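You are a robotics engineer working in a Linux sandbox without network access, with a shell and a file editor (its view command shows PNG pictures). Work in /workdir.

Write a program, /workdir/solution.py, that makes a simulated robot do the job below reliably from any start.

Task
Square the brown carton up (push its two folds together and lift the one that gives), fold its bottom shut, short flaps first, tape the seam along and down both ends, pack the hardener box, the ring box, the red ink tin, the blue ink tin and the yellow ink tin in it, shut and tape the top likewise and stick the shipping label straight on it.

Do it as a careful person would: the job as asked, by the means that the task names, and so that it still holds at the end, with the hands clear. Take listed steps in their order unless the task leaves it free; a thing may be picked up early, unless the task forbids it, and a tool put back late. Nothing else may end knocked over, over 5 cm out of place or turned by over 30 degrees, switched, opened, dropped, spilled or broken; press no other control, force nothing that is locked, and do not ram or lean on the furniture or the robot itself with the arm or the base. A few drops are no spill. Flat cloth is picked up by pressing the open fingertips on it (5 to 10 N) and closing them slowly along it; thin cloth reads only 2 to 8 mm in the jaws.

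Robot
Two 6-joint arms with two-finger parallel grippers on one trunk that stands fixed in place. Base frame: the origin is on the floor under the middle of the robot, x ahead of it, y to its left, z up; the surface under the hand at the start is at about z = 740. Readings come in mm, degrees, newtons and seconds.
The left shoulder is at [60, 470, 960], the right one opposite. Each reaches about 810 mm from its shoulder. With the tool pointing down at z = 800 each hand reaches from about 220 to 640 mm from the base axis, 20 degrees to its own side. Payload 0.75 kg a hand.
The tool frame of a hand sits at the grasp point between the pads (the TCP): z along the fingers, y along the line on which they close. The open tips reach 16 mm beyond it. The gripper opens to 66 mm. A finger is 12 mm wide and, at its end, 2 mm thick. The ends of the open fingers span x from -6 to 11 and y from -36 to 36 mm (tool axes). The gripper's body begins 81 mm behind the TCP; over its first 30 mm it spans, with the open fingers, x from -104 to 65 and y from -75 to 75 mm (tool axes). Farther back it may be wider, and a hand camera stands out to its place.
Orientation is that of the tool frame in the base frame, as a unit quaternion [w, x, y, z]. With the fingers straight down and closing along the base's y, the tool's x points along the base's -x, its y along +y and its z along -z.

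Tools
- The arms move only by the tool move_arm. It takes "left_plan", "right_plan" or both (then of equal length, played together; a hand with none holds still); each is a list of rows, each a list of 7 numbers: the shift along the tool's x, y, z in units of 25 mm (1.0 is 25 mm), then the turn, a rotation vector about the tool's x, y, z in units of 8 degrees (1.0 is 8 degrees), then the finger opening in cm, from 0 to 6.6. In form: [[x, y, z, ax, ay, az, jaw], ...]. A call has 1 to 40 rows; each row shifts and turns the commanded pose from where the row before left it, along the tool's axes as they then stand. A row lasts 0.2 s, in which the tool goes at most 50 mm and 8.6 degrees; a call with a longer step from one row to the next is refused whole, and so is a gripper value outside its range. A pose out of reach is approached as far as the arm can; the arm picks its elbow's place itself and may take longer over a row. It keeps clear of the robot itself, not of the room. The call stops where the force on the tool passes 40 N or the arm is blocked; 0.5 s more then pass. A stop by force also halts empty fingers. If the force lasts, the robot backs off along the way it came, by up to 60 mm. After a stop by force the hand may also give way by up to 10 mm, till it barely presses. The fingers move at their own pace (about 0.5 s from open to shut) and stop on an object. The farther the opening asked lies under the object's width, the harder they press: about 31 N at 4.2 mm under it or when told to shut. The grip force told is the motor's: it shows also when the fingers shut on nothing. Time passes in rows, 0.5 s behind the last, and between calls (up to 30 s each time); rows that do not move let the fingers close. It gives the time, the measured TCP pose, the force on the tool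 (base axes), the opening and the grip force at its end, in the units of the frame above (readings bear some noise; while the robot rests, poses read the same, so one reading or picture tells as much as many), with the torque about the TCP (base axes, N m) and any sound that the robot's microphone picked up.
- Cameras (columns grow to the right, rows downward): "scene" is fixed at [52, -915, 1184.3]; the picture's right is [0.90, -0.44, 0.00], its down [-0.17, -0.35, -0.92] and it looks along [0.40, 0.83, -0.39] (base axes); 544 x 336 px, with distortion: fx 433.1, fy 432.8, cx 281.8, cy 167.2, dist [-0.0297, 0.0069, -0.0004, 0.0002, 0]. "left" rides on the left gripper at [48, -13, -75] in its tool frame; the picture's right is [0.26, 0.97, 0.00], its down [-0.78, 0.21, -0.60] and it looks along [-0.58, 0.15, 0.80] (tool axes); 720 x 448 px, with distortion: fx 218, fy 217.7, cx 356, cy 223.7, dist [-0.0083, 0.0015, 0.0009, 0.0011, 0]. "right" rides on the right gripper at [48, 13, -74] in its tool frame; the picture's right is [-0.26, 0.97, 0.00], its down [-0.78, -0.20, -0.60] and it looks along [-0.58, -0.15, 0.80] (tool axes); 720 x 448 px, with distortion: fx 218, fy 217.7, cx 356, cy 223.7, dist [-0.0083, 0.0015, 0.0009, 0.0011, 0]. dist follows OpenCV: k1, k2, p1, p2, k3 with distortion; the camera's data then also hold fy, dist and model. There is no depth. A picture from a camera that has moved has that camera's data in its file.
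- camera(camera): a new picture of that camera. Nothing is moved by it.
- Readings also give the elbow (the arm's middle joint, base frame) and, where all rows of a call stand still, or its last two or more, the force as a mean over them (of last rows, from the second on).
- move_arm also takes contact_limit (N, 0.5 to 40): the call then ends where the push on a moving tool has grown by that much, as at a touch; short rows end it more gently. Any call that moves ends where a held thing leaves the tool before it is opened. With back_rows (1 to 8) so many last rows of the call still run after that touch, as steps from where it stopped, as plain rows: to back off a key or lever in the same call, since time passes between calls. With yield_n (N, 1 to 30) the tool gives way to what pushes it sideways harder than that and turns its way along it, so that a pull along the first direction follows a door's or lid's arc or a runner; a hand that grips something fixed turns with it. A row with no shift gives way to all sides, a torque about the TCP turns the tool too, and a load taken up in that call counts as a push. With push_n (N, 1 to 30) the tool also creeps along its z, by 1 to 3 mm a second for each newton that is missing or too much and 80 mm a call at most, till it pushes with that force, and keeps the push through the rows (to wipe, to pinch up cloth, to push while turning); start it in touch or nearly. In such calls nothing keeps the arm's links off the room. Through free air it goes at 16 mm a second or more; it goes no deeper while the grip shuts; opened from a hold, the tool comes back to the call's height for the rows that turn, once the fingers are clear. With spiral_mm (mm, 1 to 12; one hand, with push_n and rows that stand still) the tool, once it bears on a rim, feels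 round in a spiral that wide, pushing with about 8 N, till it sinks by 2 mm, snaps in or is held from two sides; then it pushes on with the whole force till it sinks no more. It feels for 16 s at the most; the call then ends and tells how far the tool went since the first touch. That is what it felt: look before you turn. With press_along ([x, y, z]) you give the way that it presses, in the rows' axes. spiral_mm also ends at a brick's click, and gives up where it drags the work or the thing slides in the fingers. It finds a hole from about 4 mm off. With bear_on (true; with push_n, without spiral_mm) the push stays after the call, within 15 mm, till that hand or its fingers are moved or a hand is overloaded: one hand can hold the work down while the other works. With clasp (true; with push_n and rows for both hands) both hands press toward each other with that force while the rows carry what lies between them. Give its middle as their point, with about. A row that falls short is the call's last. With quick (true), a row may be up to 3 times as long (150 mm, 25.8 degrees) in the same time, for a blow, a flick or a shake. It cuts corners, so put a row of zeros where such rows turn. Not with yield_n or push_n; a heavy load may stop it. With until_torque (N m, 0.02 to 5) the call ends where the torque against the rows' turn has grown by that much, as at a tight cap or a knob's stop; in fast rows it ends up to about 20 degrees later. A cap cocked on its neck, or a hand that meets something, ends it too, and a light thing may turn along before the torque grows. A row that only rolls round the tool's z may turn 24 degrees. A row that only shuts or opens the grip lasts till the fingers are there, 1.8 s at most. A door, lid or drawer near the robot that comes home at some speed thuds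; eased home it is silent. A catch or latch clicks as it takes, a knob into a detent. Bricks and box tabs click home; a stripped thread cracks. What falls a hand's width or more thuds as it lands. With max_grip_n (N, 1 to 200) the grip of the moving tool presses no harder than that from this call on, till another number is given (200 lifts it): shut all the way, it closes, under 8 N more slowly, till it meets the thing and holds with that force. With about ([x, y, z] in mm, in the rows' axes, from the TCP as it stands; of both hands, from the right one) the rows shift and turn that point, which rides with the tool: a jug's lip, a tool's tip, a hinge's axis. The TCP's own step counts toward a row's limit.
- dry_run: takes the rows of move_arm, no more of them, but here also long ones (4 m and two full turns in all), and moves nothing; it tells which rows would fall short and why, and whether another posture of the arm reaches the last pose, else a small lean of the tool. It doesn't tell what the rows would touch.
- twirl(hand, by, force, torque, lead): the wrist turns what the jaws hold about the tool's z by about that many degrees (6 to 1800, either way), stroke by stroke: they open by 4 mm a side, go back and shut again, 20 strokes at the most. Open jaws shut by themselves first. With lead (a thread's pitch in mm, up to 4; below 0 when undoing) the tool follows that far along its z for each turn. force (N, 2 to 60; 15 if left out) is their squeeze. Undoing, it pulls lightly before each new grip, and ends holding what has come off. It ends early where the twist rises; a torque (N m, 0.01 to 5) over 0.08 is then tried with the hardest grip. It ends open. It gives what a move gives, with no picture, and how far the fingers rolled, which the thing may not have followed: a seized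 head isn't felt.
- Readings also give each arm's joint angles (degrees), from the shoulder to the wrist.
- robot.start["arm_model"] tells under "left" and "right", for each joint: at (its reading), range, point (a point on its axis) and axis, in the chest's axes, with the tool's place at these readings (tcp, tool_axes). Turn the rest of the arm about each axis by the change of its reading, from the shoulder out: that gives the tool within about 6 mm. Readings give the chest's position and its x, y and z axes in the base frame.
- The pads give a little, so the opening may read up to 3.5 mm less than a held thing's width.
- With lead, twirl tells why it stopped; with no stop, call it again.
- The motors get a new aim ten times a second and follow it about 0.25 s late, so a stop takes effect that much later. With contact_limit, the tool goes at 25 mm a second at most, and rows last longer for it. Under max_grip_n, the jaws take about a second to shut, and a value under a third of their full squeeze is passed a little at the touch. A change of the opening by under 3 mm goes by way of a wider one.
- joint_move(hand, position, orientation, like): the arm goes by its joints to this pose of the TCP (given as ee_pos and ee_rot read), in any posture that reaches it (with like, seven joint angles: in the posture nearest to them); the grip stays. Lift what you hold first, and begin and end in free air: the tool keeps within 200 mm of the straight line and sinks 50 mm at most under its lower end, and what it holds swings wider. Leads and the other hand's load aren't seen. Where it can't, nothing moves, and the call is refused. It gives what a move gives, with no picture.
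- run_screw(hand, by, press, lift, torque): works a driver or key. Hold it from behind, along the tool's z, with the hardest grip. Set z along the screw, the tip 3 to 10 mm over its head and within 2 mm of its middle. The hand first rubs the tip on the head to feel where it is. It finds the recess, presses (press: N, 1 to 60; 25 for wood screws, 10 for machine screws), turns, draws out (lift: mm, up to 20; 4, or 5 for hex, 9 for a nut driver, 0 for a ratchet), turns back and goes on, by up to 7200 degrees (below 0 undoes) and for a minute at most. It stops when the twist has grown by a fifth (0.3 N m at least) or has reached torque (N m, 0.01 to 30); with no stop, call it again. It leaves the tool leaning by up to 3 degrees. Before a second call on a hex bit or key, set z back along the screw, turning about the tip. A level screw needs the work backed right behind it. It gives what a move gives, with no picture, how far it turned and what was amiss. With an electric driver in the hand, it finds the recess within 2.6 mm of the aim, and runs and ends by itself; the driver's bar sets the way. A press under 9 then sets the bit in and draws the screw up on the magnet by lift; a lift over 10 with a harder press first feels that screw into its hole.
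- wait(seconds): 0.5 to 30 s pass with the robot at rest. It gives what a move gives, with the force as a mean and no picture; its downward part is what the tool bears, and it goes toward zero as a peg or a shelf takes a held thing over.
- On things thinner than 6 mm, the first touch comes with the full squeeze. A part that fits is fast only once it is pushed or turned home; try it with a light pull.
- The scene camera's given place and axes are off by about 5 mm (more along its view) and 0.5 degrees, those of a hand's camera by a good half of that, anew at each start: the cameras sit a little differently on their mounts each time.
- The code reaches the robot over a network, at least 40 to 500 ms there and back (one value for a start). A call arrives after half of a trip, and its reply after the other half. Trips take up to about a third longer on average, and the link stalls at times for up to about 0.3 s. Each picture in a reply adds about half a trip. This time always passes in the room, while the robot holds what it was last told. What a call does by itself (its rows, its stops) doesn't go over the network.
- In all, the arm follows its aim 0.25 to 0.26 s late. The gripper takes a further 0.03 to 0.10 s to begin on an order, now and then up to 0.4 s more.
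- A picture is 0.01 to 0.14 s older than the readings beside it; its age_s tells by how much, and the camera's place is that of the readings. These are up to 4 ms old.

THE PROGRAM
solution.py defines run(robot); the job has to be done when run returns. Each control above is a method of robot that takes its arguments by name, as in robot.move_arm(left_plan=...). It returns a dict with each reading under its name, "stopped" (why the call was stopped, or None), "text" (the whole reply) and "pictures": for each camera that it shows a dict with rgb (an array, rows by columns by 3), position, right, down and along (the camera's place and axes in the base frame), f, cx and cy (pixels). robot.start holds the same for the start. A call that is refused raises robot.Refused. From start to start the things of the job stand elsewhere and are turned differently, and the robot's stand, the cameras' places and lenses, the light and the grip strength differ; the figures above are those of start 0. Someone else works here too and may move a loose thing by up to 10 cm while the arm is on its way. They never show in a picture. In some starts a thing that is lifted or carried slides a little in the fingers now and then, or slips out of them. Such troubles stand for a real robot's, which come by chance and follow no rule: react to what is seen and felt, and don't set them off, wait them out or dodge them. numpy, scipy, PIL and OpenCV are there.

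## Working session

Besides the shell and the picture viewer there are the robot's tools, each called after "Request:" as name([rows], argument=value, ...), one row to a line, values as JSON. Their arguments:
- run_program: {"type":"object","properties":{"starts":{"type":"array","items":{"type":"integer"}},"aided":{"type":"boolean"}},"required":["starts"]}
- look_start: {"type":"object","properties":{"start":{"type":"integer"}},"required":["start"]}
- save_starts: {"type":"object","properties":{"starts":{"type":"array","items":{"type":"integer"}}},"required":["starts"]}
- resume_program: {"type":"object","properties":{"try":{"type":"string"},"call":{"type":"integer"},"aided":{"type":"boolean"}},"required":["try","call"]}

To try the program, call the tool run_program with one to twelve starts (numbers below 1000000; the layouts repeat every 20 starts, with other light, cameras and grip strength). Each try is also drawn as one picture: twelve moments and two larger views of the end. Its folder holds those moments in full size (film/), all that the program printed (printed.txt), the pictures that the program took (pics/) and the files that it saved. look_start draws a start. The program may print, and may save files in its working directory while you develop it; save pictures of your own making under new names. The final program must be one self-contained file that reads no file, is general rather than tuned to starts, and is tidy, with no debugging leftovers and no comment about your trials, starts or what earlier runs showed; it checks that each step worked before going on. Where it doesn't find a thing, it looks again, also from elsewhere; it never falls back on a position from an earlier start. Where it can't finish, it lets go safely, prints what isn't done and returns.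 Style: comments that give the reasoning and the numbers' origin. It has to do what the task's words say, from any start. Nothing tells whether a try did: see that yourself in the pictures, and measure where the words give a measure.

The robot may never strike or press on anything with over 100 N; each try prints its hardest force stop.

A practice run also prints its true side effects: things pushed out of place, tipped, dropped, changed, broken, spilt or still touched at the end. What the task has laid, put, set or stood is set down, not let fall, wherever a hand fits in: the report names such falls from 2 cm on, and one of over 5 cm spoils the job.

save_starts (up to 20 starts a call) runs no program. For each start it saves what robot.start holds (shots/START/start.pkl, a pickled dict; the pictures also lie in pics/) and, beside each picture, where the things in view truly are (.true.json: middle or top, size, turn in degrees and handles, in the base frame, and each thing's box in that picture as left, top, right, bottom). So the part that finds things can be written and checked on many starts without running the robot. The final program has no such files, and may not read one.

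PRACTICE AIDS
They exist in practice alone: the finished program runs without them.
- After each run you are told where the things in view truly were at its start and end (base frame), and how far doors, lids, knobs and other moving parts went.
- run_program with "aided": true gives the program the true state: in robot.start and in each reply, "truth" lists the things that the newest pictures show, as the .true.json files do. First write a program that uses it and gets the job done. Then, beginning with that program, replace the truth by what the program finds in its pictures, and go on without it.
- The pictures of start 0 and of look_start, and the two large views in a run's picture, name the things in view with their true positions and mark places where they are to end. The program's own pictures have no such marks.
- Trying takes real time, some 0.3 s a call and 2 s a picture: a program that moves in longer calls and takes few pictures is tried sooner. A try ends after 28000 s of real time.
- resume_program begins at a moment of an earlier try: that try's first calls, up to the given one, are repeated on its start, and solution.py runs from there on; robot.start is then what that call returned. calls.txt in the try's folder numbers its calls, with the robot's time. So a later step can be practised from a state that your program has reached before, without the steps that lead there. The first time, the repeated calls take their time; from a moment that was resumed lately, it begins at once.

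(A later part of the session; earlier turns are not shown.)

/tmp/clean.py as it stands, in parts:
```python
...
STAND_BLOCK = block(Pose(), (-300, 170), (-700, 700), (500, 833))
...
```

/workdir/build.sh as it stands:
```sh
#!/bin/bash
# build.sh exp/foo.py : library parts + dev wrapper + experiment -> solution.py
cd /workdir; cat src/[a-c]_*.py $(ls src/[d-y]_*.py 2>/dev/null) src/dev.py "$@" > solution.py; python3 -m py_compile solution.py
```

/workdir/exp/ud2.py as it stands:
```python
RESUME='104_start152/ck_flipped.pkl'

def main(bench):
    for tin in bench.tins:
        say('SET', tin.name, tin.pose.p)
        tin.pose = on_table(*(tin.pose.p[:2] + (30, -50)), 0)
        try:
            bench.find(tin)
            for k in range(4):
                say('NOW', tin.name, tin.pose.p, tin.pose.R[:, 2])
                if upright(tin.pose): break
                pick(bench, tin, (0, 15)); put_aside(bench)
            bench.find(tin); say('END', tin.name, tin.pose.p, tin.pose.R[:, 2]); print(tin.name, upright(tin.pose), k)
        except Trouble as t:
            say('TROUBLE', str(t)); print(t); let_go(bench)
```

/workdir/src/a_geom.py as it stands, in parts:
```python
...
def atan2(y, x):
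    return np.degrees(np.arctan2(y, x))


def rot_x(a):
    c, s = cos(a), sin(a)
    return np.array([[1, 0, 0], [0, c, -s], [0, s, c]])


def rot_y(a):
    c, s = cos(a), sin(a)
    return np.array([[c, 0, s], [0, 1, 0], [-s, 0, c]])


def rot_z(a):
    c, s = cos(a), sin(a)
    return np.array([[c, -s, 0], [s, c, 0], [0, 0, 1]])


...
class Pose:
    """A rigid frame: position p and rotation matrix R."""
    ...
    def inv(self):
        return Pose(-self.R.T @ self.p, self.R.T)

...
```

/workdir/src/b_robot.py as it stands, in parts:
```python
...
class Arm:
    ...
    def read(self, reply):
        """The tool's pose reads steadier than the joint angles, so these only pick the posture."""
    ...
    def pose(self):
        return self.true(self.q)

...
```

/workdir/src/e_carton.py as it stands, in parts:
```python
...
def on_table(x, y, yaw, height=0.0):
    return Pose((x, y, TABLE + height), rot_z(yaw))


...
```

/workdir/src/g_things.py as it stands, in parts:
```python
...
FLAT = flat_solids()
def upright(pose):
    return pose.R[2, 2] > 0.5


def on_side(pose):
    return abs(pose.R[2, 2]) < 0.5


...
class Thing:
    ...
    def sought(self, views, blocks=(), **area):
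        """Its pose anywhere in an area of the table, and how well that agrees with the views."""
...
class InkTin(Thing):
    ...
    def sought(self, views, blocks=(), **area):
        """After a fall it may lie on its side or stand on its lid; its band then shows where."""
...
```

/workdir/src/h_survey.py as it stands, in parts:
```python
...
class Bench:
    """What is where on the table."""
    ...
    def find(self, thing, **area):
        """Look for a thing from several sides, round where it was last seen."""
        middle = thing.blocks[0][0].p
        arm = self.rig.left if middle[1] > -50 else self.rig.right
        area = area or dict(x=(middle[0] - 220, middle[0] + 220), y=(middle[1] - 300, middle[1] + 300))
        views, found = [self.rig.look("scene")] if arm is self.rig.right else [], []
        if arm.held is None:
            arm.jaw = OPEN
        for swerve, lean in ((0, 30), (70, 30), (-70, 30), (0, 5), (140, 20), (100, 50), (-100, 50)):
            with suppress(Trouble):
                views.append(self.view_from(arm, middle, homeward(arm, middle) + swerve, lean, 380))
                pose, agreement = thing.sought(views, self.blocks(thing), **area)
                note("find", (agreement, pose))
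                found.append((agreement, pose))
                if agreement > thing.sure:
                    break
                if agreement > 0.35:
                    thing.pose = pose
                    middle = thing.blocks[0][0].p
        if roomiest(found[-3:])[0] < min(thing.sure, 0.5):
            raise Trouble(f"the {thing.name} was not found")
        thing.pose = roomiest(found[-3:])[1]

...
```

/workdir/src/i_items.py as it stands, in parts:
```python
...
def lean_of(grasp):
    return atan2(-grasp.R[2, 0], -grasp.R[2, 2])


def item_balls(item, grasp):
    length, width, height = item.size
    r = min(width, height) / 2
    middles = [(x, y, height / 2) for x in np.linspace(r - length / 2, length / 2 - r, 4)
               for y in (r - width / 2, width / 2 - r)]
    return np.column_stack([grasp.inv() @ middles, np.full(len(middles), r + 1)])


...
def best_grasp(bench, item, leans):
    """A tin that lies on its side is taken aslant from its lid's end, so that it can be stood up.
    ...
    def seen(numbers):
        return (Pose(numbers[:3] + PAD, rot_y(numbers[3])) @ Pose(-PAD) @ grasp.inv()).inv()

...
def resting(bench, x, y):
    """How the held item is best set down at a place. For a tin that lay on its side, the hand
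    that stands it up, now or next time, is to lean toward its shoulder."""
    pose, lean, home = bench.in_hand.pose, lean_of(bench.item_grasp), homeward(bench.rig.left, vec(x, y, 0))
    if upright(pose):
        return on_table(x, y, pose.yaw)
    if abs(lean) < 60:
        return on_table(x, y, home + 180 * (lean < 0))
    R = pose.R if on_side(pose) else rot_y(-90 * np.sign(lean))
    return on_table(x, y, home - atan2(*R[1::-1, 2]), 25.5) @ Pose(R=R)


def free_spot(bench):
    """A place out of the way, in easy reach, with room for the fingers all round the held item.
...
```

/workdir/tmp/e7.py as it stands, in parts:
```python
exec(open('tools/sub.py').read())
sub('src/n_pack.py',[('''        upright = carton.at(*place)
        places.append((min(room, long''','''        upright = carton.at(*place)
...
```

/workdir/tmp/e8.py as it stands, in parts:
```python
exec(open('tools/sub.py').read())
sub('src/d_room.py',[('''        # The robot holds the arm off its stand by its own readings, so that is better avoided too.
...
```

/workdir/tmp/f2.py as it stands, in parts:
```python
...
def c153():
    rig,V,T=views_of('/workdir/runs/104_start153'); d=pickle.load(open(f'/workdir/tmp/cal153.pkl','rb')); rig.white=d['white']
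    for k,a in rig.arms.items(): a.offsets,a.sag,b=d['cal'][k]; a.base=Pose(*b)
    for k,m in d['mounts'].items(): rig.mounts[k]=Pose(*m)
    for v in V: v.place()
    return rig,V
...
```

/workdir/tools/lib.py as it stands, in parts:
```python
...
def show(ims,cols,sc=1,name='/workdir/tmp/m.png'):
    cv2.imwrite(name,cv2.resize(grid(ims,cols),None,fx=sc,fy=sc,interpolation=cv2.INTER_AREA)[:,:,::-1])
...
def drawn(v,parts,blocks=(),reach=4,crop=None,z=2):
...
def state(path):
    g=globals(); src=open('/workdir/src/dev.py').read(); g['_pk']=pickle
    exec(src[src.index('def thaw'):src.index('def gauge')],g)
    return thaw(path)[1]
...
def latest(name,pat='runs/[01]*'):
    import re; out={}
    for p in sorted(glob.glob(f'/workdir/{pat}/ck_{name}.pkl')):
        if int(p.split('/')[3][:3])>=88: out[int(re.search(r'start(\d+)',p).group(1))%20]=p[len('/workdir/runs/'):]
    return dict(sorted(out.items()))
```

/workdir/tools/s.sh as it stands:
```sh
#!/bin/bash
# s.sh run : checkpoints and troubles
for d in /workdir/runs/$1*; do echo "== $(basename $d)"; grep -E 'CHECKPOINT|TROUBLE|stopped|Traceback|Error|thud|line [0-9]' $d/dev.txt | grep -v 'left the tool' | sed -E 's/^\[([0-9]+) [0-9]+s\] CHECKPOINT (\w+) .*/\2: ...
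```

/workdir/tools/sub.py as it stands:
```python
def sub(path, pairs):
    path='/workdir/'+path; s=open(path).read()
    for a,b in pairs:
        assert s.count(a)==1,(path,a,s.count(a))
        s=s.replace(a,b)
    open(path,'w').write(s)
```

```bash
cd /workdir && grep -v "\. look\|tin options" runs/106_start152/dev.txt | head -120
```

```text
[202 311s] SET red ink tin [370. 310. 780.]
[204 316s]  . find 0.20 P[367. 308. 780.]z[0.0, -0.0, -1.0]y0
[206 321s]  . find 0.39 P[367. 312. 780.]z[0.0, -0.0, -1.0]y0
[208 325s]  . find 0.55 P[366. 311. 780.]z[0.0, -0.0, -1.0]y0
[208 325s] NOW red ink tin [365.6 311.2 780. ] [ 0. -0. -1.]
[208 325s]  . take red ink tin 12.75
[210 328s]  . red ink tin 0.90 [ 1.8 -1.5  0. ]
[213 331s]  . close look 0.85 [-1.   0.1  0. ]
[218 338s]  . put the red ink tin aside -21.54 P[415. 325. 766.]z[-0.88, -0.47, 0.0]y-152 [   9.   83.   60.   78.  152. -129.]
[218 338s] TROUBLE there is no room to put the red ink tin aside
[220 340s]  . put the red ink tin aside -21.54 P[415. 325. 766.]z[-0.88, -0.47, 0.0]y-152 [   9.   83.   60.   78.  152. -129.]
[220 340s]  . put the red ink tin aside -21.54 P[415. 325. 766.]z[-0.88, -0.47, 0.0]y-152 [   9.   83.   60.   78.  152. -129.]
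[220 340s]  . put the red ink tin aside -21.54 P[415. 325. 766.]z[-0.88, -0.47, 0.0]y-152 [   9.   83.   60.   78.  152. -129.]
[220 340s] SET blue ink tin [475. 430. 780.]
[222 345s]  . find 0.37 P[471. 430. 780.]z[0.0, -0.0, -1.0]y0
[224 350s]  . find 0.37 P[471. 430. 780.]z[0.0, -0.0, -1.0]y0
[226 353s]  . find 0.37 P[471. 430. 780.]z[0.0, -0.0, -1.0]y0
[228 357s]  . find 0.37 P[471. 430. 780.]z[0.0, -0.0, -1.0]y0
[230 360s]  . find 0.37 P[471. 430. 780.]z[0.0, -0.0, -1.0]y0
[232 365s]  . find 0.41 P[471. 432. 780.]z[0.0, -0.0, -1.0]y0
[232 365s] NOW blue ink tin [470.8 431.6 780. ] [ 0. -0. -1.]
[232 365s]  . take blue ink tin 11.70
[233 372s] heard thud
[234 372s]  . blue ink tin 0.84 [ 1.5 -5.   0. ]
[238 377s]  . close look 0.90 [-0.8  2.4  0. ]
[242 382s]  . put the blue ink tin aside -30.49 P[520. 445. 766.]z[-0.68, -0.73, 0.0]y-133 [ -8. 104.  11. 124. 144. -77.]
[242 382s] TROUBLE there is no room to put the blue ink tin aside
[244 384s]  . put the blue ink tin aside -30.49 P[520. 445. 766.]z[-0.68, -0.73, 0.0]y-133 [ -8. 104.  11. 124. 144. -77.]
[244 384s]  . put the blue ink tin aside -30.49 P[520. 445. 766.]z[-0.68, -0.73, 0.0]y-133 [ -8. 104.  11. 124. 144. -77.]
[244 384s]  . put the blue ink tin aside -30.49 P[520. 445. 766.]z[-0.68, -0.73, 0.0]y-133 [ -8. 104.  11. 124. 144. -77.]
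[244 384s] SET yellow ink tin [370. 220. 780.]
[246 388s]  . find 0.36 P[374. 233. 780.]z[0.0, -0.0, -1.0]y0
[248 393s]  . find 0.49 P[374. 233. 780.]z[0.0, -0.0, -1.0]y0
[248 393s] NOW yellow ink tin [373.7 233.5 780. ] [ 0. -0. -1.]
[248 393s]  . take yellow ink tin 10.93
[249 401s] heard thud
[250 401s]  . yellow ink tin 1.00 [ 2. -0.  0.]
[254 405s]  . close look 1.00 [-1.2  1.8  0. ]
[258 411s]  . put the yellow ink tin aside -27.55 P[355. 220. 766.]z[0.0, 1.0, 0.0]y90 [ 53.  84.  59. -79. 152. 128.]
[258 411s] TROUBLE there is no room to put the yellow ink tin aside
[259 412s] stopped: stopped in row 1 (left hand): the held thing left the tool; the commanded pose is now the measured one
[264 419s]  . find 0.25 P[387. 223. 780.]z[0.0, -0.0, -1.0]y0
[266 424s]  . find 0.45 P[385. 225. 780.]z[0.0, -0.0, -1.0]y0
```

```bash
cd /workdir && cat src/p_job.py
```

```text
# ----------------------------------------------------------------------------------------------
# The job
# ----------------------------------------------------------------------------------------------

def shut_short_flaps(bench):
    """If the second pinch feels wrong too, the long flaps will show whether the short ones are in."""
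    for _ in range(3):
        if fold_short_flaps(bench, taping_place(bench, bench.carton)) and min(bench.carton.upper[:2]) > 70:
            return


def shut_long_flaps(bench):
    """From 36 degrees on, the open fingers can span both flaps and hold them down."""
    for _ in range(3):
        if min(bench.carton.upper[2:]) > 37:
            return
        bend_long_flaps(bench, 89)
    if min(bench.carton.upper[2:]) < 34:
        raise Trouble("the long flaps do not shut")


def tape_end(bench):
    """The first strip counts if its two tails were both heard and seen, a later one if either."""
    first = True
    for _ in range(5):
        if bench.tails_heard is None:
            if taping_room(bench, bench.carton, GUN_SWUNG[1])[0] < -2:
                move_carton(bench, taping_place(bench, bench.carton))
            shut_long_flaps(bench)
            take_gun(bench)
            tape_seam(bench)
            put_gun_back(bench)
        if bench.tails_heard is not None:
            holding, seen = tape_shown(bench)
            heard, bench.tails_heard = bench.tails_heard, None
            if holding and (heard and seen if first else heard or seen):
                return
            first = False
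    raise Trouble("the tape does not hold the seam")


def tidy_up(bench):
    for _ in range(3):
        if bench.gun_hangs or bench.gun_fallen and not bench.rig.right.load:
            take_gun(bench)
        if not bench.rig.right.load:
            return
        put_gun_back(bench)


def let_go(bench):
    """After trouble: ease off, draw both hands up, and set down what they still hold."""
    rig = bench.rig
    for arm in rig.arms.values():
        arm.bias = np.zeros(6)
        if arm.held is None and not arm.load:
            arm.jaw = min(arm.width + 20, OPEN)
        with suppress(Trouble):
            rig.move(**{arm.side: arm.pose}, step=8)
            for _ in range(4):
                if gap_to_blocks(balls_of(arm), [TABLE_BLOCK, *bench.blocks(bench.gun)]) < 25:
                    rig.move(**{arm.side: arm.goal.ahead(-12).moved(30 * Z)}, step=10)
    for _ in range(3):      # a thing may slip again while it is being put down
        with suppress(Trouble):
            if bench.in_hand and not lost(bench):
                put_aside(bench)
        with suppress(Trouble):
            if rig.right.load and not holds_gun(rig.right):
                find_fallen_gun(bench)
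            if rig.right.load or bench.tails_heard is not None:
                tidy_up(bench)
        if not (bench.in_hand or rig.right.load):
            return


STEPS = [("finding the things", Bench.survey), ("making room", clear_space), ("squaring the carton up", square_up),
         ("turning its bottom up", stand_on_end), ("folding the bottom's short flaps", shut_short_flaps),
         ("folding its long flaps", shut_long_flaps), ("taping the bottom", tape_end),
         ("turning the carton upright", turn_upright), ("opening it wide", flare), ("packing the five items", pack),
         ("folding the top's short flaps", shut_short_flaps), ("folding its long flaps", shut_long_flaps),
         ("taping the top", tape_end), ("laying the label on", place_label), ("pressing it on straight", press_label),
         ("putting the tape gun back", tidy_up)]


def done(bench, step):
    """Each step goes on from where things stand, so after trouble it can be tried again."""
    for _ in range(6):
        try:
            step(bench)
            return True
        except (Trouble, ValueError) as trouble:        # the latter from a fit to pictures that show nothing
            report(trouble)
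            trace()
            let_go(bench)
    return False


def run(robot):
    bench = Bench(Rig(robot))
    for k, (_, step) in enumerate(STEPS):
        if not done(bench, step):
            print("Not done: " + ", ".join(name for name, _ in STEPS[k:]) + ".")
            return
    print("The carton is packed, taped at bottom and top, and labelled.")
```

```bash
cd /workdir && python3 - <<'EOF'
exec(open('tools/sub.py').read())
sub('src/i_items.py',[('''    that stands it up, now or next time, is to lean toward its shoulder."""''',
'''    that stands it up, now or next time, is to lean toward its shoulder. One that stood on its lid
    is laid crosswise, as the hand is at its bottom now and will come to its lid next."""'''),
('''    R = pose.R if on_side(pose) else rot_y(-90 * np.sign(lean))
    return on_table(x, y, home - atan2(*R[1::-1, 2]), 25.5) @ Pose(R=R)''',
'''    R, lid = (pose.R, home) if on_side(pose) else (rot_y(-90 * np.sign(lean)), home - 90)
    return on_table(x, y, lid - atan2(*R[1::-1, 2]), 25.5) @ Pose(R=R)''')])
sub('src/n_pack.py',[('''        for _ in range(4):
            if item not in bench.packed:''','''        for _ in range(7):      # a fallen tin may need three goes to be stood up
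            if item not in bench.packed:''')])
EOF
sed -i 's/print(t); let_go(bench)/print(t); let_go(bench)\n            if bench.in_hand: return/' exp/ud2.py; ./build.sh exp/ud2.py
```

```text
(no output)
```

Request:
resume_program(try="104_start152", call=202)

```text
start 152: the program ran to its end; ended at 340 s after 18 calls; force stops 0; side effects: sp ink red is still touched; picture: runs/107_start152/film.png
truly, at the start (base frame, mm): hardener box middle [488.0, 245.0, 756.0], turned 80.0 degrees; brown carton inside top [435.0, -120.0, 823.0], turned -90.0 degrees; ring box middle [475.0, 65.0, 752.0], turned -86.0 degrees; ink tin middle [372.0, 55.0, 760.0], turned -2.0 degrees; ink tin middle [378.0, 140.0, 760.0], turned -2.0 degrees; ink tin middle [370.0, 224.0, 760.0], turned -2.0 degrees; shipping label middle [620.0, 110.0, 815.0], turned -90.0 degrees; brown carton left bottom flap middle [393.0, -90.0, 748.0], turned to 0.0 degrees (shut 90.0, open 0.0); brown carton front bottom flap middle [389.0, -120.0, 742.0], turned to 0.0 degrees (shut 90.0, open 0.0); brown carton left wall middle [480.0, -90.0, 748.0], turned to 2.0 degrees (shut 90.0, open 0.0); brown carton back bottom flap middle [389.0, -280.0, 751.0], turned to 0.0 degrees (shut 90.0, open 0.0); brown carton right bottom flap middle [393.0, -310.0, 745.0], turned to -0.0 degrees (shut 90.0, open 0.0); brown carton back wall middle [480.0, -280.0, 751.0], turned to 178.0 degrees (shut 90.0, open 0.0); brown carton left top flap middle [567.0, -90.0, 748.0], turned to 0.0 degrees (shut 90.0, open 0.0); brown carton right wall middle [480.0, -310.0, 745.0], turned to 2.0 degrees (shut 90.0, open 0.0); brown carton front top flap middle [571.0, -120.0, 742.0],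 turned to 0.0 degrees (shut 90.0, open 0.0)
truly, at the end (base frame, mm): hardener box middle [488.0, 245.0, 756.0], turned 80.0 degrees; brown carton inside top [435.0, -120.0, 823.0], turned -90.0 degrees; ring box middle [369.0, 415.0, 752.0], turned -87.0 degrees; ink tin middle [365.0, 312.0, 823.0], turned 157.0 degrees; ink tin middle [474.0, 429.0, 760.0], turned -96.0 degrees; ink tin middle [370.0, 223.0, 760.0], turned -171.0 degrees; shipping label middle [620.0, 110.0, 815.0], turned -90.0 degrees; red tape gun middle [509.0, -526.0, 769.0], turned 10.0 degrees; label feeder middle [646.0, 110.0, 777.0], turned -90.0 degrees; brown carton right bottom flap middle [393.0, -310.0, 745.0], turned to -0.0 degrees (shut 90.0, open 0.0); brown carton back bottom flap middle [389.0, -280.0, 751.0], turned to 0.0 degrees (shut 90.0, open 0.0); brown carton right wall middle [480.0, -310.0, 745.0], turned to 2.0 degrees (shut 90.0, open 0.0); brown carton left bottom flap middle [393.0, -90.0, 748.0], turned to 0.0 degrees (shut 90.0, open 0.0); brown carton back wall middle [480.0, -280.0, 751.0], turned to 178.0 degrees (shut 90.0, open 0.0); brown carton left wall middle [480.0, -90.0, 748.0], turned to 2.0 degrees (shut 90.0, open 0.0); brown carton right top flap middle [567.0, -310.0, 745.0], turned to -0.0 degrees (shut 90.0, open 0.0)
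truly, parts that move: brown carton left bottom flap turns from 90 (shut) to 0 (open) degrees: 0 at the start, 0 to 0 on the way, 0 at the end; brown carton front bottom flap turns from 90 (shut) to 0 (open) degrees: 0 at the start, 0 to 0 on the way, 0 at the end; brown carton left wall turns from 90 (shut) to 0 (open) degrees: 2 at the start, 2 to 2 on the way, 2 at the end; brown carton back bottom flap turns from 90 (shut) to 0 (open) degrees: 0 at the start, 0 to 0 on the way, 0 at the end; brown carton right bottom flap turns from 90 (shut) to 0 (open) degrees: -0 at the start, -0 to -0 on the way, -0 at the end; brown carton back wall turns from 90 (shut) to 0 (open) degrees: 178 at the start, 178 to 178 on the way, 178 at the end; brown carton left top flap turns from 90 (shut) to 0 (open) degrees: 0 at the start, 0 to 0 on the way, 0 at the end; brown carton right wall turns from 90 (shut) to 0 (open) degrees: 2 at the start, 2 to 2 on the way, 2 at the end
there is no room to put the red ink tin aside
```

```bash
cd /workdir && grep -v "\. look\|tin options" runs/107_start152/dev.txt | cut -c1-130 | head -120
```

```text
[202 311s] SET red ink tin [370. 310. 780.]
[204 316s]  . find 0.20 P[367. 308. 780.]z[0.0, -0.0, -1.0]y0
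[206 321s]  . find 0.38 P[366. 314. 780.]z[0.0, -0.0, -1.0]y0
[208 325s]  . find 0.53 P[367. 311. 780.]z[0.0, -0.0, -1.0]y0
[208 325s] NOW red ink tin [366.8 311.4 780. ] [ 0. -0. -1.]
[208 325s]  . take red ink tin 12.75
[210 328s]  . red ink tin 0.96 [ 0.8 -0.1  0. ]
[213 331s]  . close look 0.85 [-1.6 -1.4  0. ]
[218 338s]  . put the red ink tin aside -23.38 P[370. 295. 766.]z[-0.35, 0.94, 0.0]y111 [ 41.  81.  65. -62. 155. 140.]
[218 338s] TROUBLE there is no room to put the red ink tin aside
[220 340s]  . put the red ink tin aside -23.37 P[370. 295. 766.]z[-0.35, 0.94, 0.0]y111 [ 41.  81.  65. -62. 155. 140.]
[220 340s]  . put the red ink tin aside -23.37 P[370. 295. 766.]z[-0.35, 0.94, 0.0]y111 [ 41.  81.  65. -62. 155. 140.]
[220 340s]  . put the red ink tin aside -23.37 P[370. 295. 766.]z[-0.35, 0.94, 0.0]y111 [ 41.  81.  65. -62. 155. 140.]
```

```bash
cd /workdir && sed -i 's/(rot_y(-90 \* np.sign(lean)), home - 90)/(rot_y(-90), home - 90)/' src/i_items.py && cat > tmp/u6.py <<'EOF'
exec(open('tools/lib.py').read())
for ck in ['104_start152/ck_flipped.pkl']+list(latest('flared').values())[::3]:
  for k in range(3):
    D=state(ck); b=D['bench']; t=b.tins[k]; arm=b.rig.left
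    t.pose=Pose((*t.pose.p[:2],780),rot_x(180)); log=[]
    try:
      while not upright(t.pose) and len(log)<5:
        room,g,q=best_grasp(b,t,(0,)); spin=Pose(R=rot_z(g.yaw)); arm.held=item_balls(t,g); arm.q=q
        t.pose,b.in_hand,b.item_grasp=t.pose@spin,t,spin.inv()@g
        log.append((round(room),round(lean_of(g))))
        spot,q=free_spot(b); arm.q=q; t.pose,b.in_hand,arm.held=spot,None,None
    except Trouble as e: log.append(str(e))
    print(ck,k,log)
EOF
time python3 tmp/u6.py
```

```text
104_start152/ck_flipped.pkl 0 [(12, -140), (14, -90), (12, -48)]
104_start152/ck_flipped.pkl 1 [(13, -140), (14, 90), (12, 48)]
104_start152/ck_flipped.pkl 2 [(13, -140), (5, 48)]
100_start120/ck_flared.pkl 0 [(12, -140), (12, 48)]
100_start120/ck_flared.pkl 1 [(10, -140), (12, 48)]
100_start120/ck_flared.pkl 2 [(7, -140), (3, -48)]
101_start103/ck_flared.pkl 0 [(12, -140), (12, 48)]
101_start103/ck_flared.pkl 1 [(12, -140), (14, 90), (12, 48)]
101_start103/ck_flared.pkl 2 [(12, -140), (14, -90), (12, -40)]
100_start106/ck_flared.pkl 0 [(12, -140), (12, -48)]
100_start106/ck_flared.pkl 1 [(12, -140), (12, 48)]
100_start106/ck_flared.pkl 2 [(12, -140), (12, -48)]
101_start109/ck_flared.pkl 0 [(12, -140), (12, -40)]
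101_start109/ck_flared.pkl 1 [(12, -140), (12, 48)]
101_start109/ck_flared.pkl 2 [(12, -140), (12, 48)]
101_start112/ck_flared.pkl 0 [(12, -140), (14, 90), (12, -48)]
101_start112/ck_flared.pkl 1 [(12, -140), (12, 48)]
101_start112/ck_flared.pkl 2 [(12, -132), (9, 48)]
100_start115/ck_flared.pkl 0 [(12, -140), (9, 48)]
100_start115/ck_flared.pkl 1 [(12, -140), (10, 48)]
100_start115/ck_flared.pkl 2 [(12, -140), (12, 48)]
100_start118/ck_flared.pkl 0 [(12, -140), (12, 48)]
100_start118/ck_flared.pkl 1 [(12, -140), (12, 48)]
100_start118/ck_flared.pkl 2 [(7, -140), (12, 48)]
real	0m15.862s
user	0m15.978s
sys	0m0.044s
```

```bash
cd /workdir && ./build.sh exp/ud2.py
```

```text
(no output)
```

Request:
resume_program(try="104_start152", call=202)

```text
start 152: the program ran to its end; ended at 540 s after 146 calls; force stops 0; side effects: none; picture: runs/108_start152/film.png
truly, at the start (base frame, mm): hardener box middle [488.0, 245.0, 756.0], turned 80.0 degrees; brown carton inside top [435.0, -120.0, 823.0], turned -90.0 degrees; ring box middle [475.0, 65.0, 752.0], turned -86.0 degrees; ink tin middle [372.0, 55.0, 760.0], turned -2.0 degrees; ink tin middle [378.0, 140.0, 760.0], turned -2.0 degrees; ink tin middle [370.0, 224.0, 760.0], turned -2.0 degrees; shipping label middle [620.0, 110.0, 815.0], turned -90.0 degrees; brown carton left bottom flap middle [393.0, -90.0, 748.0], turned to 0.0 degrees (shut 90.0, open 0.0); brown carton front bottom flap middle [389.0, -120.0, 742.0], turned to 0.0 degrees (shut 90.0, open 0.0); brown carton left wall middle [480.0, -90.0, 748.0], turned to 2.0 degrees (shut 90.0, open 0.0); brown carton back bottom flap middle [389.0, -280.0, 751.0], turned to 0.0 degrees (shut 90.0, open 0.0); brown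 carton right bottom flap middle [393.0, -310.0, 745.0], turned to -0.0 degrees (shut 90.0, open 0.0); brown carton back wall middle [480.0, -280.0, 751.0], turned to 178.0 degrees (shut 90.0, open 0.0); brown carton left top flap middle [567.0, -90.0, 748.0], turned to 0.0 degrees (shut 90.0, open 0.0); brown carton right wall middle [480.0, -310.0, 745.0], turned to 2.0 degrees (shut 90.0, open 0.0); brown carton front top flap middle [571.0, -120.0, 742.0], turned to 0.0 degrees (shut 90.0, open 0.0)
truly, at the end (base frame, mm): brown carton middle [480.0, -120.0, 742.0], turned -90.0 degrees; hardener box middle [488.0, 245.0, 756.0], turned 80.0 degrees; brown carton inside top [435.0, -120.0, 823.0], turned -90.0 degrees; ring box middle [369.0, 415.0, 752.0], turned -87.0 degrees; ink tin middle [551.0, 367.0, 760.0], turned 119.0 degrees; ink tin middle [479.0, 431.0, 760.0], turned 137.0 degrees; ink tin middle [375.0, 215.0, 760.0], turned 72.0 degrees; shipping label middle [620.0, 110.0, 815.0], turned -90.0 degrees; red tape gun middle [509.0, -526.0, 769.0], turned 10.0 degrees; brown carton right bottom flap middle [393.0, -310.0, 745.0], turned to -0.0 degrees (shut 90.0, open 0.0); brown carton back bottom flap middle [389.0, -280.0, 751.0], turned to 0.0 degrees (shut 90.0, open 0.0); brown carton right wall middle [480.0, -310.0, 745.0], turned to 2.0 degrees (shut 90.0, open 0.0); brown carton back wall middle [480.0, -280.0, 751.0], turned to 178.0 degrees (shut 90.0, open 0.0); brown carton right top flap middle [567.0, -310.0, 745.0], turned to -0.0 degrees (shut 90.0, open 0.0)
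truly, parts that move: brown carton left bottom flap turns from 90 (shut) to 0 (open) degrees: 0 at the start, 0 to 0 on the way, 0 at the end; brown carton front bottom flap turns from 90 (shut) to 0 (open) degrees: 0 at the start, 0 to 0 on the way, 0 at the end; brown carton left wall turns from 90 (shut) to 0 (open) degrees: 2 at the start, 2 to 2 on the way, 2 at the end; brown carton back bottom flap turns from 90 (shut) to 0 (open) degrees: 0 at the start, 0 to 0 on the way, 0 at the end; brown carton right bottom flap turns from 90 (shut) to 0 (open) degrees: -0 at the start, -0 to -0 on the way, -0 at the end; brown carton back wall turns from 90 (shut) to 0 (open) degrees: 178 at the start, 178 to 178 on the way, 178 at the end; brown carton left top flap turns from 90 (shut) to 0 (open) degrees: 0 at the start, 0 to 0 on the way, 0 at the end; brown carton right wall turns from 90 (shut) to 0 (open) degrees: 2 at the start, 2 to 2 on the way, 2 at the end
red ink tin True 2
blue ink tin True 2
yellow ink tin True 2
```

```bash
cd /workdir && grep -v "\. look\|tin options" runs/108_start152/dev.txt | cut -c1-110 | head -120
```

```text
[202 311s] SET red ink tin [370. 310. 780.]
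[204 316s]  . find 0.20 P[367. 308. 780.]z[0.0, -0.0, -1.0]y0
[206 321s]  . find 0.39 P[367. 312. 780.]z[0.0, -0.0, -1.0]y0
[208 325s]  . find 0.60 P[367. 311. 780.]z[0.0, -0.0, -1.0]y0
[208 325s] NOW red ink tin [366.9 311.  780. ] [ 0. -0. -1.]
[208 325s]  . take red ink tin 12.75
[210 328s]  . red ink tin 0.95 [ 0.9 -0.2  0. ]
[214 332s]  . close look 0.86 [-1.7 -0.4  0. ]
[219 339s]  . put the red ink tin aside 20.48 P[385. 295. 766.]z[0.47, 0.88, 0.0]y-118 [ 49.  30. 110. -49.  7
[221 343s]  . held 0.91 [ 1.7  0.1 -1.5] 2.05
[229 354s] NOW red ink tin [385.  295.  765.5] [0.5 0.9 0. ]
[229 354s]  . take red ink tin 7.85
[231 358s]  . red ink tin 0.82 [-0.9 -2.6  0. ]
[234 361s]  . close look 0.79 [-0.3  0.4  0. ]
[237 366s]  . put the red ink tin aside 26.69 P[550. 370. 740.]z[0.0, 0.0, 1.0]y38 [ 28.  31. 104. -69.  47. -
[239 370s]  . held 0.79 [1.6 0.3 1.3] 2.69
[247 381s] NOW red ink tin [550. 370. 740.] [0. 0. 1.]
[249 386s]  . find 1.00 P[548. 368. 740.]z[0.0, 0.0, 1.0]y0
[249 386s] END red ink tin [547.8 367.7 740. ] [0. 0. 1.]
[249 386s] SET blue ink tin [475. 430. 780.]
[251 387s]  . find 0.37 P[470. 430. 780.]z[0.0, -0.0, -1.0]y0
[253 392s]  . find 0.42 P[470. 431. 780.]z[0.0, -0.0, -1.0]y0
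[253 392s] NOW blue ink tin [470.2 431.1 780. ] [ 0. -0. -1.]
[253 392s]  . take blue ink tin 11.82
[255 398s]  . blue ink tin 0.83 [ 1.6 -4.   0. ]
[258 401s]  . close look 0.90 [-0.1  1.9  0. ]
[263 408s]  . put the blue ink tin aside 22.04 P[445. 415. 766.]z[0.85, 0.53, 0.0]y-148 [ 26.  18. 133.  86. -
[267 417s]  . held 0.97 [ 0.2 -0.   0.1] 1.87
[275 428s] NOW blue ink tin [445.  415.  765.5] [0.8 0.5 0. ]
[275 428s]  . take blue ink tin 9.31
[279 436s]  . blue ink tin 0.50 [0.  0.8 0. ]
[283 440s]  . close look 0.43 [ 0.4 -0.8  0. ]
[286 445s]  . put the blue ink tin aside 26.88 P[475. 430. 740.]z[0.0, 0.0, 1.0]y-136 [ 26.  21. 123. 105. -46
[290 452s]  . held 0.75 [ 0.   0.1 -0.3] 0.21
[298 463s] NOW blue ink tin [475. 430. 740.] [0. 0. 1.]
[302 468s]  . find 1.00 P[476. 432. 740.]z[0.0, 0.0, 1.0]y0
[302 468s] END blue ink tin [475.7 432.3 740. ] [0. 0. 1.]
[302 468s] SET yellow ink tin [370. 220. 780.]
[304 471s]  . find 0.16 P[386. 236. 780.]z[0.0, -0.0, -1.0]y0
[306 476s]  . find 0.38 P[367. 224. 780.]z[0.0, -0.0, -1.0]y0
[308 480s]  . find 0.51 P[368. 223. 780.]z[0.0, -0.0, -1.0]y0
[308 480s] NOW yellow ink tin [367.5 222.9 780. ] [ 0. -0. -1.]
[308 480s]  . take yellow ink tin 12.79
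[310 483s]  . yellow ink tin 0.98 [ 0.6 -1.5  0. ]
[314 487s]  . close look 0.77 [-0.9 -0.8  0. ]
[318 492s]  . put the yellow ink tin aside 23.52 P[370. 220. 766.]z[0.63, 0.78, 0.0]y-129 [ 58.  33. 103. -49.
[320 497s]  . held 0.83 [ 2.7 -0.1 -2.6] 2.46
[328 508s] NOW yellow ink tin [370.  220.  765.5] [0.6 0.8 0. ]
[328 508s]  . take yellow ink tin 12.01
[330 512s]  . yellow ink tin 0.80 [ 1.4 -3.7  0. ]
[333 514s]  . close look 0.68 [-0.   0.3  0. ]
[336 519s]  . put the yellow ink tin aside 28.40 P[370. 220. 740.]z[0.0, 0.0, 1.0]y11 [ 61.  19. 127. -76.  47
[338 524s]  . held 0.97 [-1.2  0.5  3. ] -0.55
[346 534s] NOW yellow ink tin [370. 220. 740.] [0. 0. 1.]
[348 540s]  . find 1.00 P[371. 215. 740.]z[0.0, 0.0, 1.0]y0
[348 540s] END yellow ink tin [370.9 215.4 740. ] [0. 0. 1.]
```

```bash
cd /workdir; cat > tmp/f4.py <<'EOF'
__name__='x'
exec(open('tmp/f2.py').read())
k=int(sys.argv[1])
sets=[]
for p in (['153']+sorted(glob.glob('runs/10[014]*/ck_survey.pkl'))+sorted(glob.glob('runs/09*/ck_survey.pkl')))[k::2]:
    if p=='153': rig,V=c153(); V=[v for v in V if v.n<=25]; run=p; x0=380
    else:
        run=p.split('/')[1]
        try: D,b,V=seen(run+'/ck_survey.pkl',run,list(range(26)))
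        except Exception as e: continue
        x0=b.carton.pose.p[0]; rig=b.rig
    b=Bench(rig)
    left, right, back = dict(y=(-250, 560)), dict(x=(130, 850), y=(-850, -250)), dict(x=(x0 + 170, 950))
    print(run,[int(100*t.sought(V,**a)[1]) for t,a in [(b.leaflet, back), (b.feeder, left),(b.gun, right), *[(i, left) for i in b.items]]],flush=True)
EOF
(timeout 100 python3 tmp/f4.py 0 > tmp/a0.txt &  timeout 100 python3 tmp/f4.py 1 > tmp/a1.txt; wait); cat tmp/a0.txt tmp/a1.txt; grep -h calibration runs/09*/dev.txt runs/10*/dev.txt | awk '{print $NF}' | sort | head -5
```

```text
153 [78, 74, 65, 95, 81, 74, 78, 90]
100_start107 [68, 72, 68, 88, 78, 90, 53, 74]
100_start113 [73, 71, 63, 95, 89, 74, 70, 87]
100_start116 [75, 75, 68, 91, 90, 93, 83, 86]
100_start118 [73, 75, 70, 93, 88, 81, 92, 87]
100_start120 [76, 74, 68, 96, 78, 81, 86, 74]
100_start130 [68, 73, 72, 85, 85, 83, 74, 90]
101_start104 [78, 78, 76, 93, 86, 83, 60, 95]
101_start108 [83, 76, 69, 92, 85, 80, 76, 83]
101_start111 [80, 76, 69, 98, 84, 75, 63, 83]
101_start114 [73, 77, 70, 97, 82, 74, 79, 89]
101_start127 [71, 72, 69, 92, 90, 85, 74, 88]
101_start136 [77, 76, 78, 92, 91, 91, 94, 91]
104_start152 [80, 79, 76, 99, 83, 70, 81, 94]
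090_start64 [78, 80, 76, 96, 85, 83, 70, 94]
100_start106 [75, 78, 75, 98, 88, 77, 93, 87]
100_start110 [71, 73, 73, 90, 85, 80, 65, 87]
100_start115 [79, 73, 71, 97, 87, 76, 76, 86]
100_start117 [80, 79, 75, 95, 86, 82, 82, 89]
100_start119 [77, 69, 69, 99, 82, 69, 79, 79]
100_start122 [77, 76, 70, 95, 85, 79, 75, 89]
101_start103 [78, 75, 72, 95, 86, 76, 74, 84]
101_start105 [80, 71, 69, 97, 95, 76, 71, 88]
101_start109 [73, 77, 76, 97, 84, 83, 87, 92]
101_start112 [85, 79, 78, 99, 85, 83, 84, 92]
101_start121 [79, 76, 71, 98, 84, 88, 71, 93]
101_start133 [78, 75, 66, 97, 90, 81, 79, 86]
104_start124 [78, 76, 68, 95, 84, 85, 72, 95]
090_start63 [80, 72, 70, 98, 89, 86, 80, 86]
090_start65 [77, 72, 69, 99, 80, 79, 70, 86]
090_start67 [68, 68, 70, 95, 84, 77, 70, 83]
090_start69 [72, 82, 75, 97, 94, 89, 85, 90]
090_start75 [79, 72, 68, 94, 87, 82, 76, 82]
090_start77 [78, 77, 73, 91, 81, 84, 70, 88]
0.80
0.87
0.87
0.88
0.88
```

```bash
cd /workdir && grep -H calibration runs/0[6-9]*/dev.txt runs/10*/dev.txt | awk '{print $NF, $1}' | sort | head -8; sed -i 's/found\[-3:\]/found[-5:]/g' src/h_survey.py; sed -n 100,176p src/o_label.py; sed -n 150,188p src/m_tape.py
```

```text
0.80 runs/097_start91/dev.txt:[25
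0.87 runs/089_start62/dev.txt:[25
0.87 runs/098_start102/dev.txt:[25
0.87 runs/100_start122/dev.txt:[25
0.88 runs/064_start22/dev.txt:[25
0.88 runs/082_start39/dev.txt:[25
0.88 runs/088_start42/dev.txt:[25
0.88 runs/097_start78/dev.txt:[25
    return True


def pressing_plan(bench, others):
    """The right hand's orientation on the label, and its joint angles above it."""
    arm, spot, options = bench.rig.right, label_spot(bench.carton), []
    for lean, spin in product((5, 15, 25), (180, 200, 220, 0)):
        R = attitude(lean, spin, spin)
        room, q = ease(arm, [dab(spot, 70, 130, R), dab(spot, 52, 0, R)], bench.blocks(bench.carton), 44, others=others)
        options.append((min(room, 15) - lean / 10 - spin % 180 / 10, R, q - arm.error(q)))
    return best(options, "press the label on", -6)


def lay_label(bench, grip, lowest):
    """The left hand lands the label's far end, and lets go once the right one has pinned it."""
    rig, left, right = bench.rig, bench.rig.left, bench.rig.right
    rig.grip(right, 44)
    left.held = np.column_stack([grip.inv() @ hanging()[[2, 4]], (40, 40)])
    rig.move(left=laying(bench.carton, lowest)[0] @ grip, step=15)
    bench.carton_stayed()
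    spot, nips = label_spot(bench.carton), laying(bench.carton, lowest)
    left_arm = [arm_balls("left", inverse("left", nip @ grip, left.q), 0) for nip in nips[::4]]
    R, q = pressing_plan(bench, np.vstack(left_arm))
    travel(rig, bench.blocks(), left=left.joints_for(nips[0] @ grip, left.q), right=q)
    rig.move(left=nips[1] @ grip, step=10)
    left.held, bench.label_grip, grip = None, None, sight_label(rig, grip)
    if grip is None:
        return
    rig.move(left=nips[1] @ grip, step=4)
    rig.settle(left, within=1)
    bench.label_laid = True
    rig.move(left=[nip @ grip for nip in nips[2:]], step=3)
    rig.move(right=dab(spot, 40, 15, R), step=15)
    rig.settle(right)
    rig.move(right=[dab(spot, 40, 2, R), Press(dab(spot, 40, 0, R), -6 * Z)], step=4)
    # The lower finger is drawn backward off the glue.
    left.jaw, released, back = 10, left.goal.moved(4 * Z), -spot.R[:, 0]
    rig.move(left=[released] * 3)
    rig.move(left=released.moved(30 * back), step=3)
    away = left.joints_for(released.moved(70 * back + 130 * Y + 80 * Z), left.q)
    rig.move(left=[released.moved(45 * back + 30 * Z), in_range(left.q + wrap(away - left.q))], step=20)
    rig.move(right=[dab(spot, 40, 3, R), dab(spot, 50, 40, R)], step=8)


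def place_label(bench):
    for _ in range(5):
        if bench.label_grip:
            lay_label(bench, *bench.label_grip)
        if bench.label_laid:
            return
        if label_plan(bench, bench.carton)[0] < -3:
            move_carton(bench, taping_place(bench, bench.carton))
        grip, lowest, q = best([label_plan(bench, bench.carton)], "take the label", -8)
        if peel_label(bench, grip, q):
            bench.label_grip = grip, lowest
    raise Trouble("the label could not be peeled off")


def press_label(bench):
    """Dab by dab, from the pinned end on."""
    rig, spot = bench.rig, label_spot(bench.carton)
    R, q = pressing_plan(bench, balls_of(rig.left))
    rig.right.jaw = 44
    travel(rig, bench.blocks(), right=q)
    rig.move(right=dab(spot, 56, 20, R), step=15)
    rig.settle(rig.right)
    dabs = []
    for x in np.linspace(50, -50, 9):
        down = Press(dab(spot, x, 0, R), -6 * Z)
        dabs += [dab(spot, x + 6, 14, R), dab(spot, x, 6, R), down, down, dab(spot, x, 3, R)]
    rig.move(right=dabs, step=8)
    rig.move(right=dab(spot, -20, 130, R), step=20)
    label = Thing("label", [("light", [LABEL])], [], (0, 180))
    pose, agreement = label.fitted(bench.views_round(spot.p, lean=30), spot)
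    note("label", (agreement, (spot.inv() @ pose).p, (spot.inv() @ pose).yaw))
    if agreement < 0.4 or abs((spot.inv() @ pose).yaw) > 5:
        raise Trouble("the label does not lie straight on the carton")
    bench.carton, bench.tails_heard = carton.but(upper=[90] * 4), first and last
    # It leaves over the clear table; by the joints alone it would swing high and wide.
    weight = right.goal @ right.load_point
    rig.move(right=right.goal.moved(0.6 * (bench.gun_home @ GUN_WEIGHT - weight) * (1, 1, 0)), step=22)


def tape_share(carton, view, face, stretch):
    """On how much of a stretch along a face's x the view shows tape: some colour differs from
    the card's to both sides by 10 %. None if the view does not show the face."""
    along, across = np.meshgrid(np.arange(*stretch, 4.0), np.arange(-40, 41, 4.0))
    points = carton.pose @ face @ np.stack([along, across, 0 * along], -1)
    pixels, off = view.project(points), np.abs(across[:, 0])
    facing = unit(view.pose.p - points.mean((0, 1))) @ (carton.pose @ face).R[:, 2]
    if facing < 0.3 or (view.inside(pixels) * sample(view.free, pixels)).mean() < 0.9:
        return None
    colours = np.log(sample(np.float32(view.rgb), pixels) + 2)
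    contrast = np.abs(np.median(colours[off < 13], axis=0) - np.median(colours[off > 31], axis=0)).max(1)
    note("tape", (view.camera, facing, contrast[::1 + len(contrast) // 14] * 100))
    return np.mean(contrast > 0.1)


def tape_shown(bench):
    """Whether the long flaps stay shut with tape along their seam, and whether no end wall is seen
    without tape on its upper 45 mm. The seam is judged in the best view, since tape may glare."""
    rig, views = bench.rig, bench.views_round(bench.carton.pose.p)
    carton, ends, others = bench.sight_standing((1, 1, 15, 15), views), {}, None
    seam = max(tape_share(carton, view, Pose(HALF_HEIGHT * Z), (-100, 101)) or 0 for view in views)
    if min(carton.upper[2:]) < 70 or seam < 0.85:
        return False, False
    for side, k in END_OF.items():
        # Only between the fingers can a camera look so nearly level with the tool pointing down.
        arm, wall = rig.arms[side], carton.wall(k)
        ends[side] = bench.viewpoint(arm, wall @ (25 * Z), wall.yaw, 55, 230, others, unit(-15 * Z - arm.eye.p))
        others = balls_of(arm, ends[side])
    travel(rig, bench.blocks(), **ends)
    downward = Pose((HALF_LENGTH, 0, HALF_HEIGHT), rot_y(90))
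    tails = [tape_share(carton, rig.look(side), Pose(R=rot_z(180 * k)) @ downward, (9, 46))
             for side, k in END_OF.items()]
    return True, all(share is None or share > 0.45 for share in tails)       # glare may hide half of a tail
```

```bash
cd /workdir && head -12 runs/097_start91/dev.txt | cut -c1-120; tools/s.sh 097 2>/dev/null | grep -A6 start91 | cut -c1-300; cat > tmp/f5.py <<'EOF'
exec(open('tools/lib.py').read())
D,b,V=seen('097_start91/ck_survey.pkl','097_start91',list(range(26)))
show([drawn(v,[("card",[b.carton.pose@s for s in FLAT])],[STAND_BLOCK],z=1) for v in V],5,0.52)
EOF
python3 tmp/f5.py
```

```text
[25 36s]  . calibration 0.80
[25 36s]  . gun options 0.73
[25 36s] CHECKPOINT survey wall=83
[25 36s]  . take red ink tin 14.34
[27 55s]  . red ink tin 0.96 [0.  1.4 0. ]
[31 59s]  . close look 0.82 [ 0.2 -0.7  0. ]
[35 64s]  . put the red ink tin aside 27.53 P[490. 265. 740.]z[0.0, 0.0, 1.0]y0 [  26.   32.   86.   -0.   62. -154.]
[37 67s]  . held 0.88 [-1.4 -0.1 -0.3] -1.35
[45 76s]  . take blue ink tin 14.72
[47 79s]  . blue ink tin 0.71 [-0.   0.4  0. ]
[50 81s]  . close look 0.61 [ 0.5 -0.1  0. ]
[53 86s]  . put the blue ink tin aside 27.87 P[310. 325. 740.]z[0.0, 0.0, 1.0]y20 [  30.    3.  132.   -0.   45. -130.]
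== 097_start91
survey:25 clear:125 square:157 stood:182 short:199 long:227 taped:307 upright:333 flared:356 packed:514 short2:531 long2:558 taped2:640 label:673 pressed:684 tidy:684 
== 097_start92
survey:25 clear:91 square:124 stood:149 short:167 long:194 taped:269 upright:291 flared:316 packed:440 short2:458 long2:486 taped2:567 label:603 pressed:617 tidy:617 
== 097_start93
survey:25 clear:112 square:144 stood:169 short:186 long:216 taped:298 upright:324 flared:346 packed:481 short2:500 long2:527 taped2:611 label:648 pressed:663 tidy:663 
10:22:54
```

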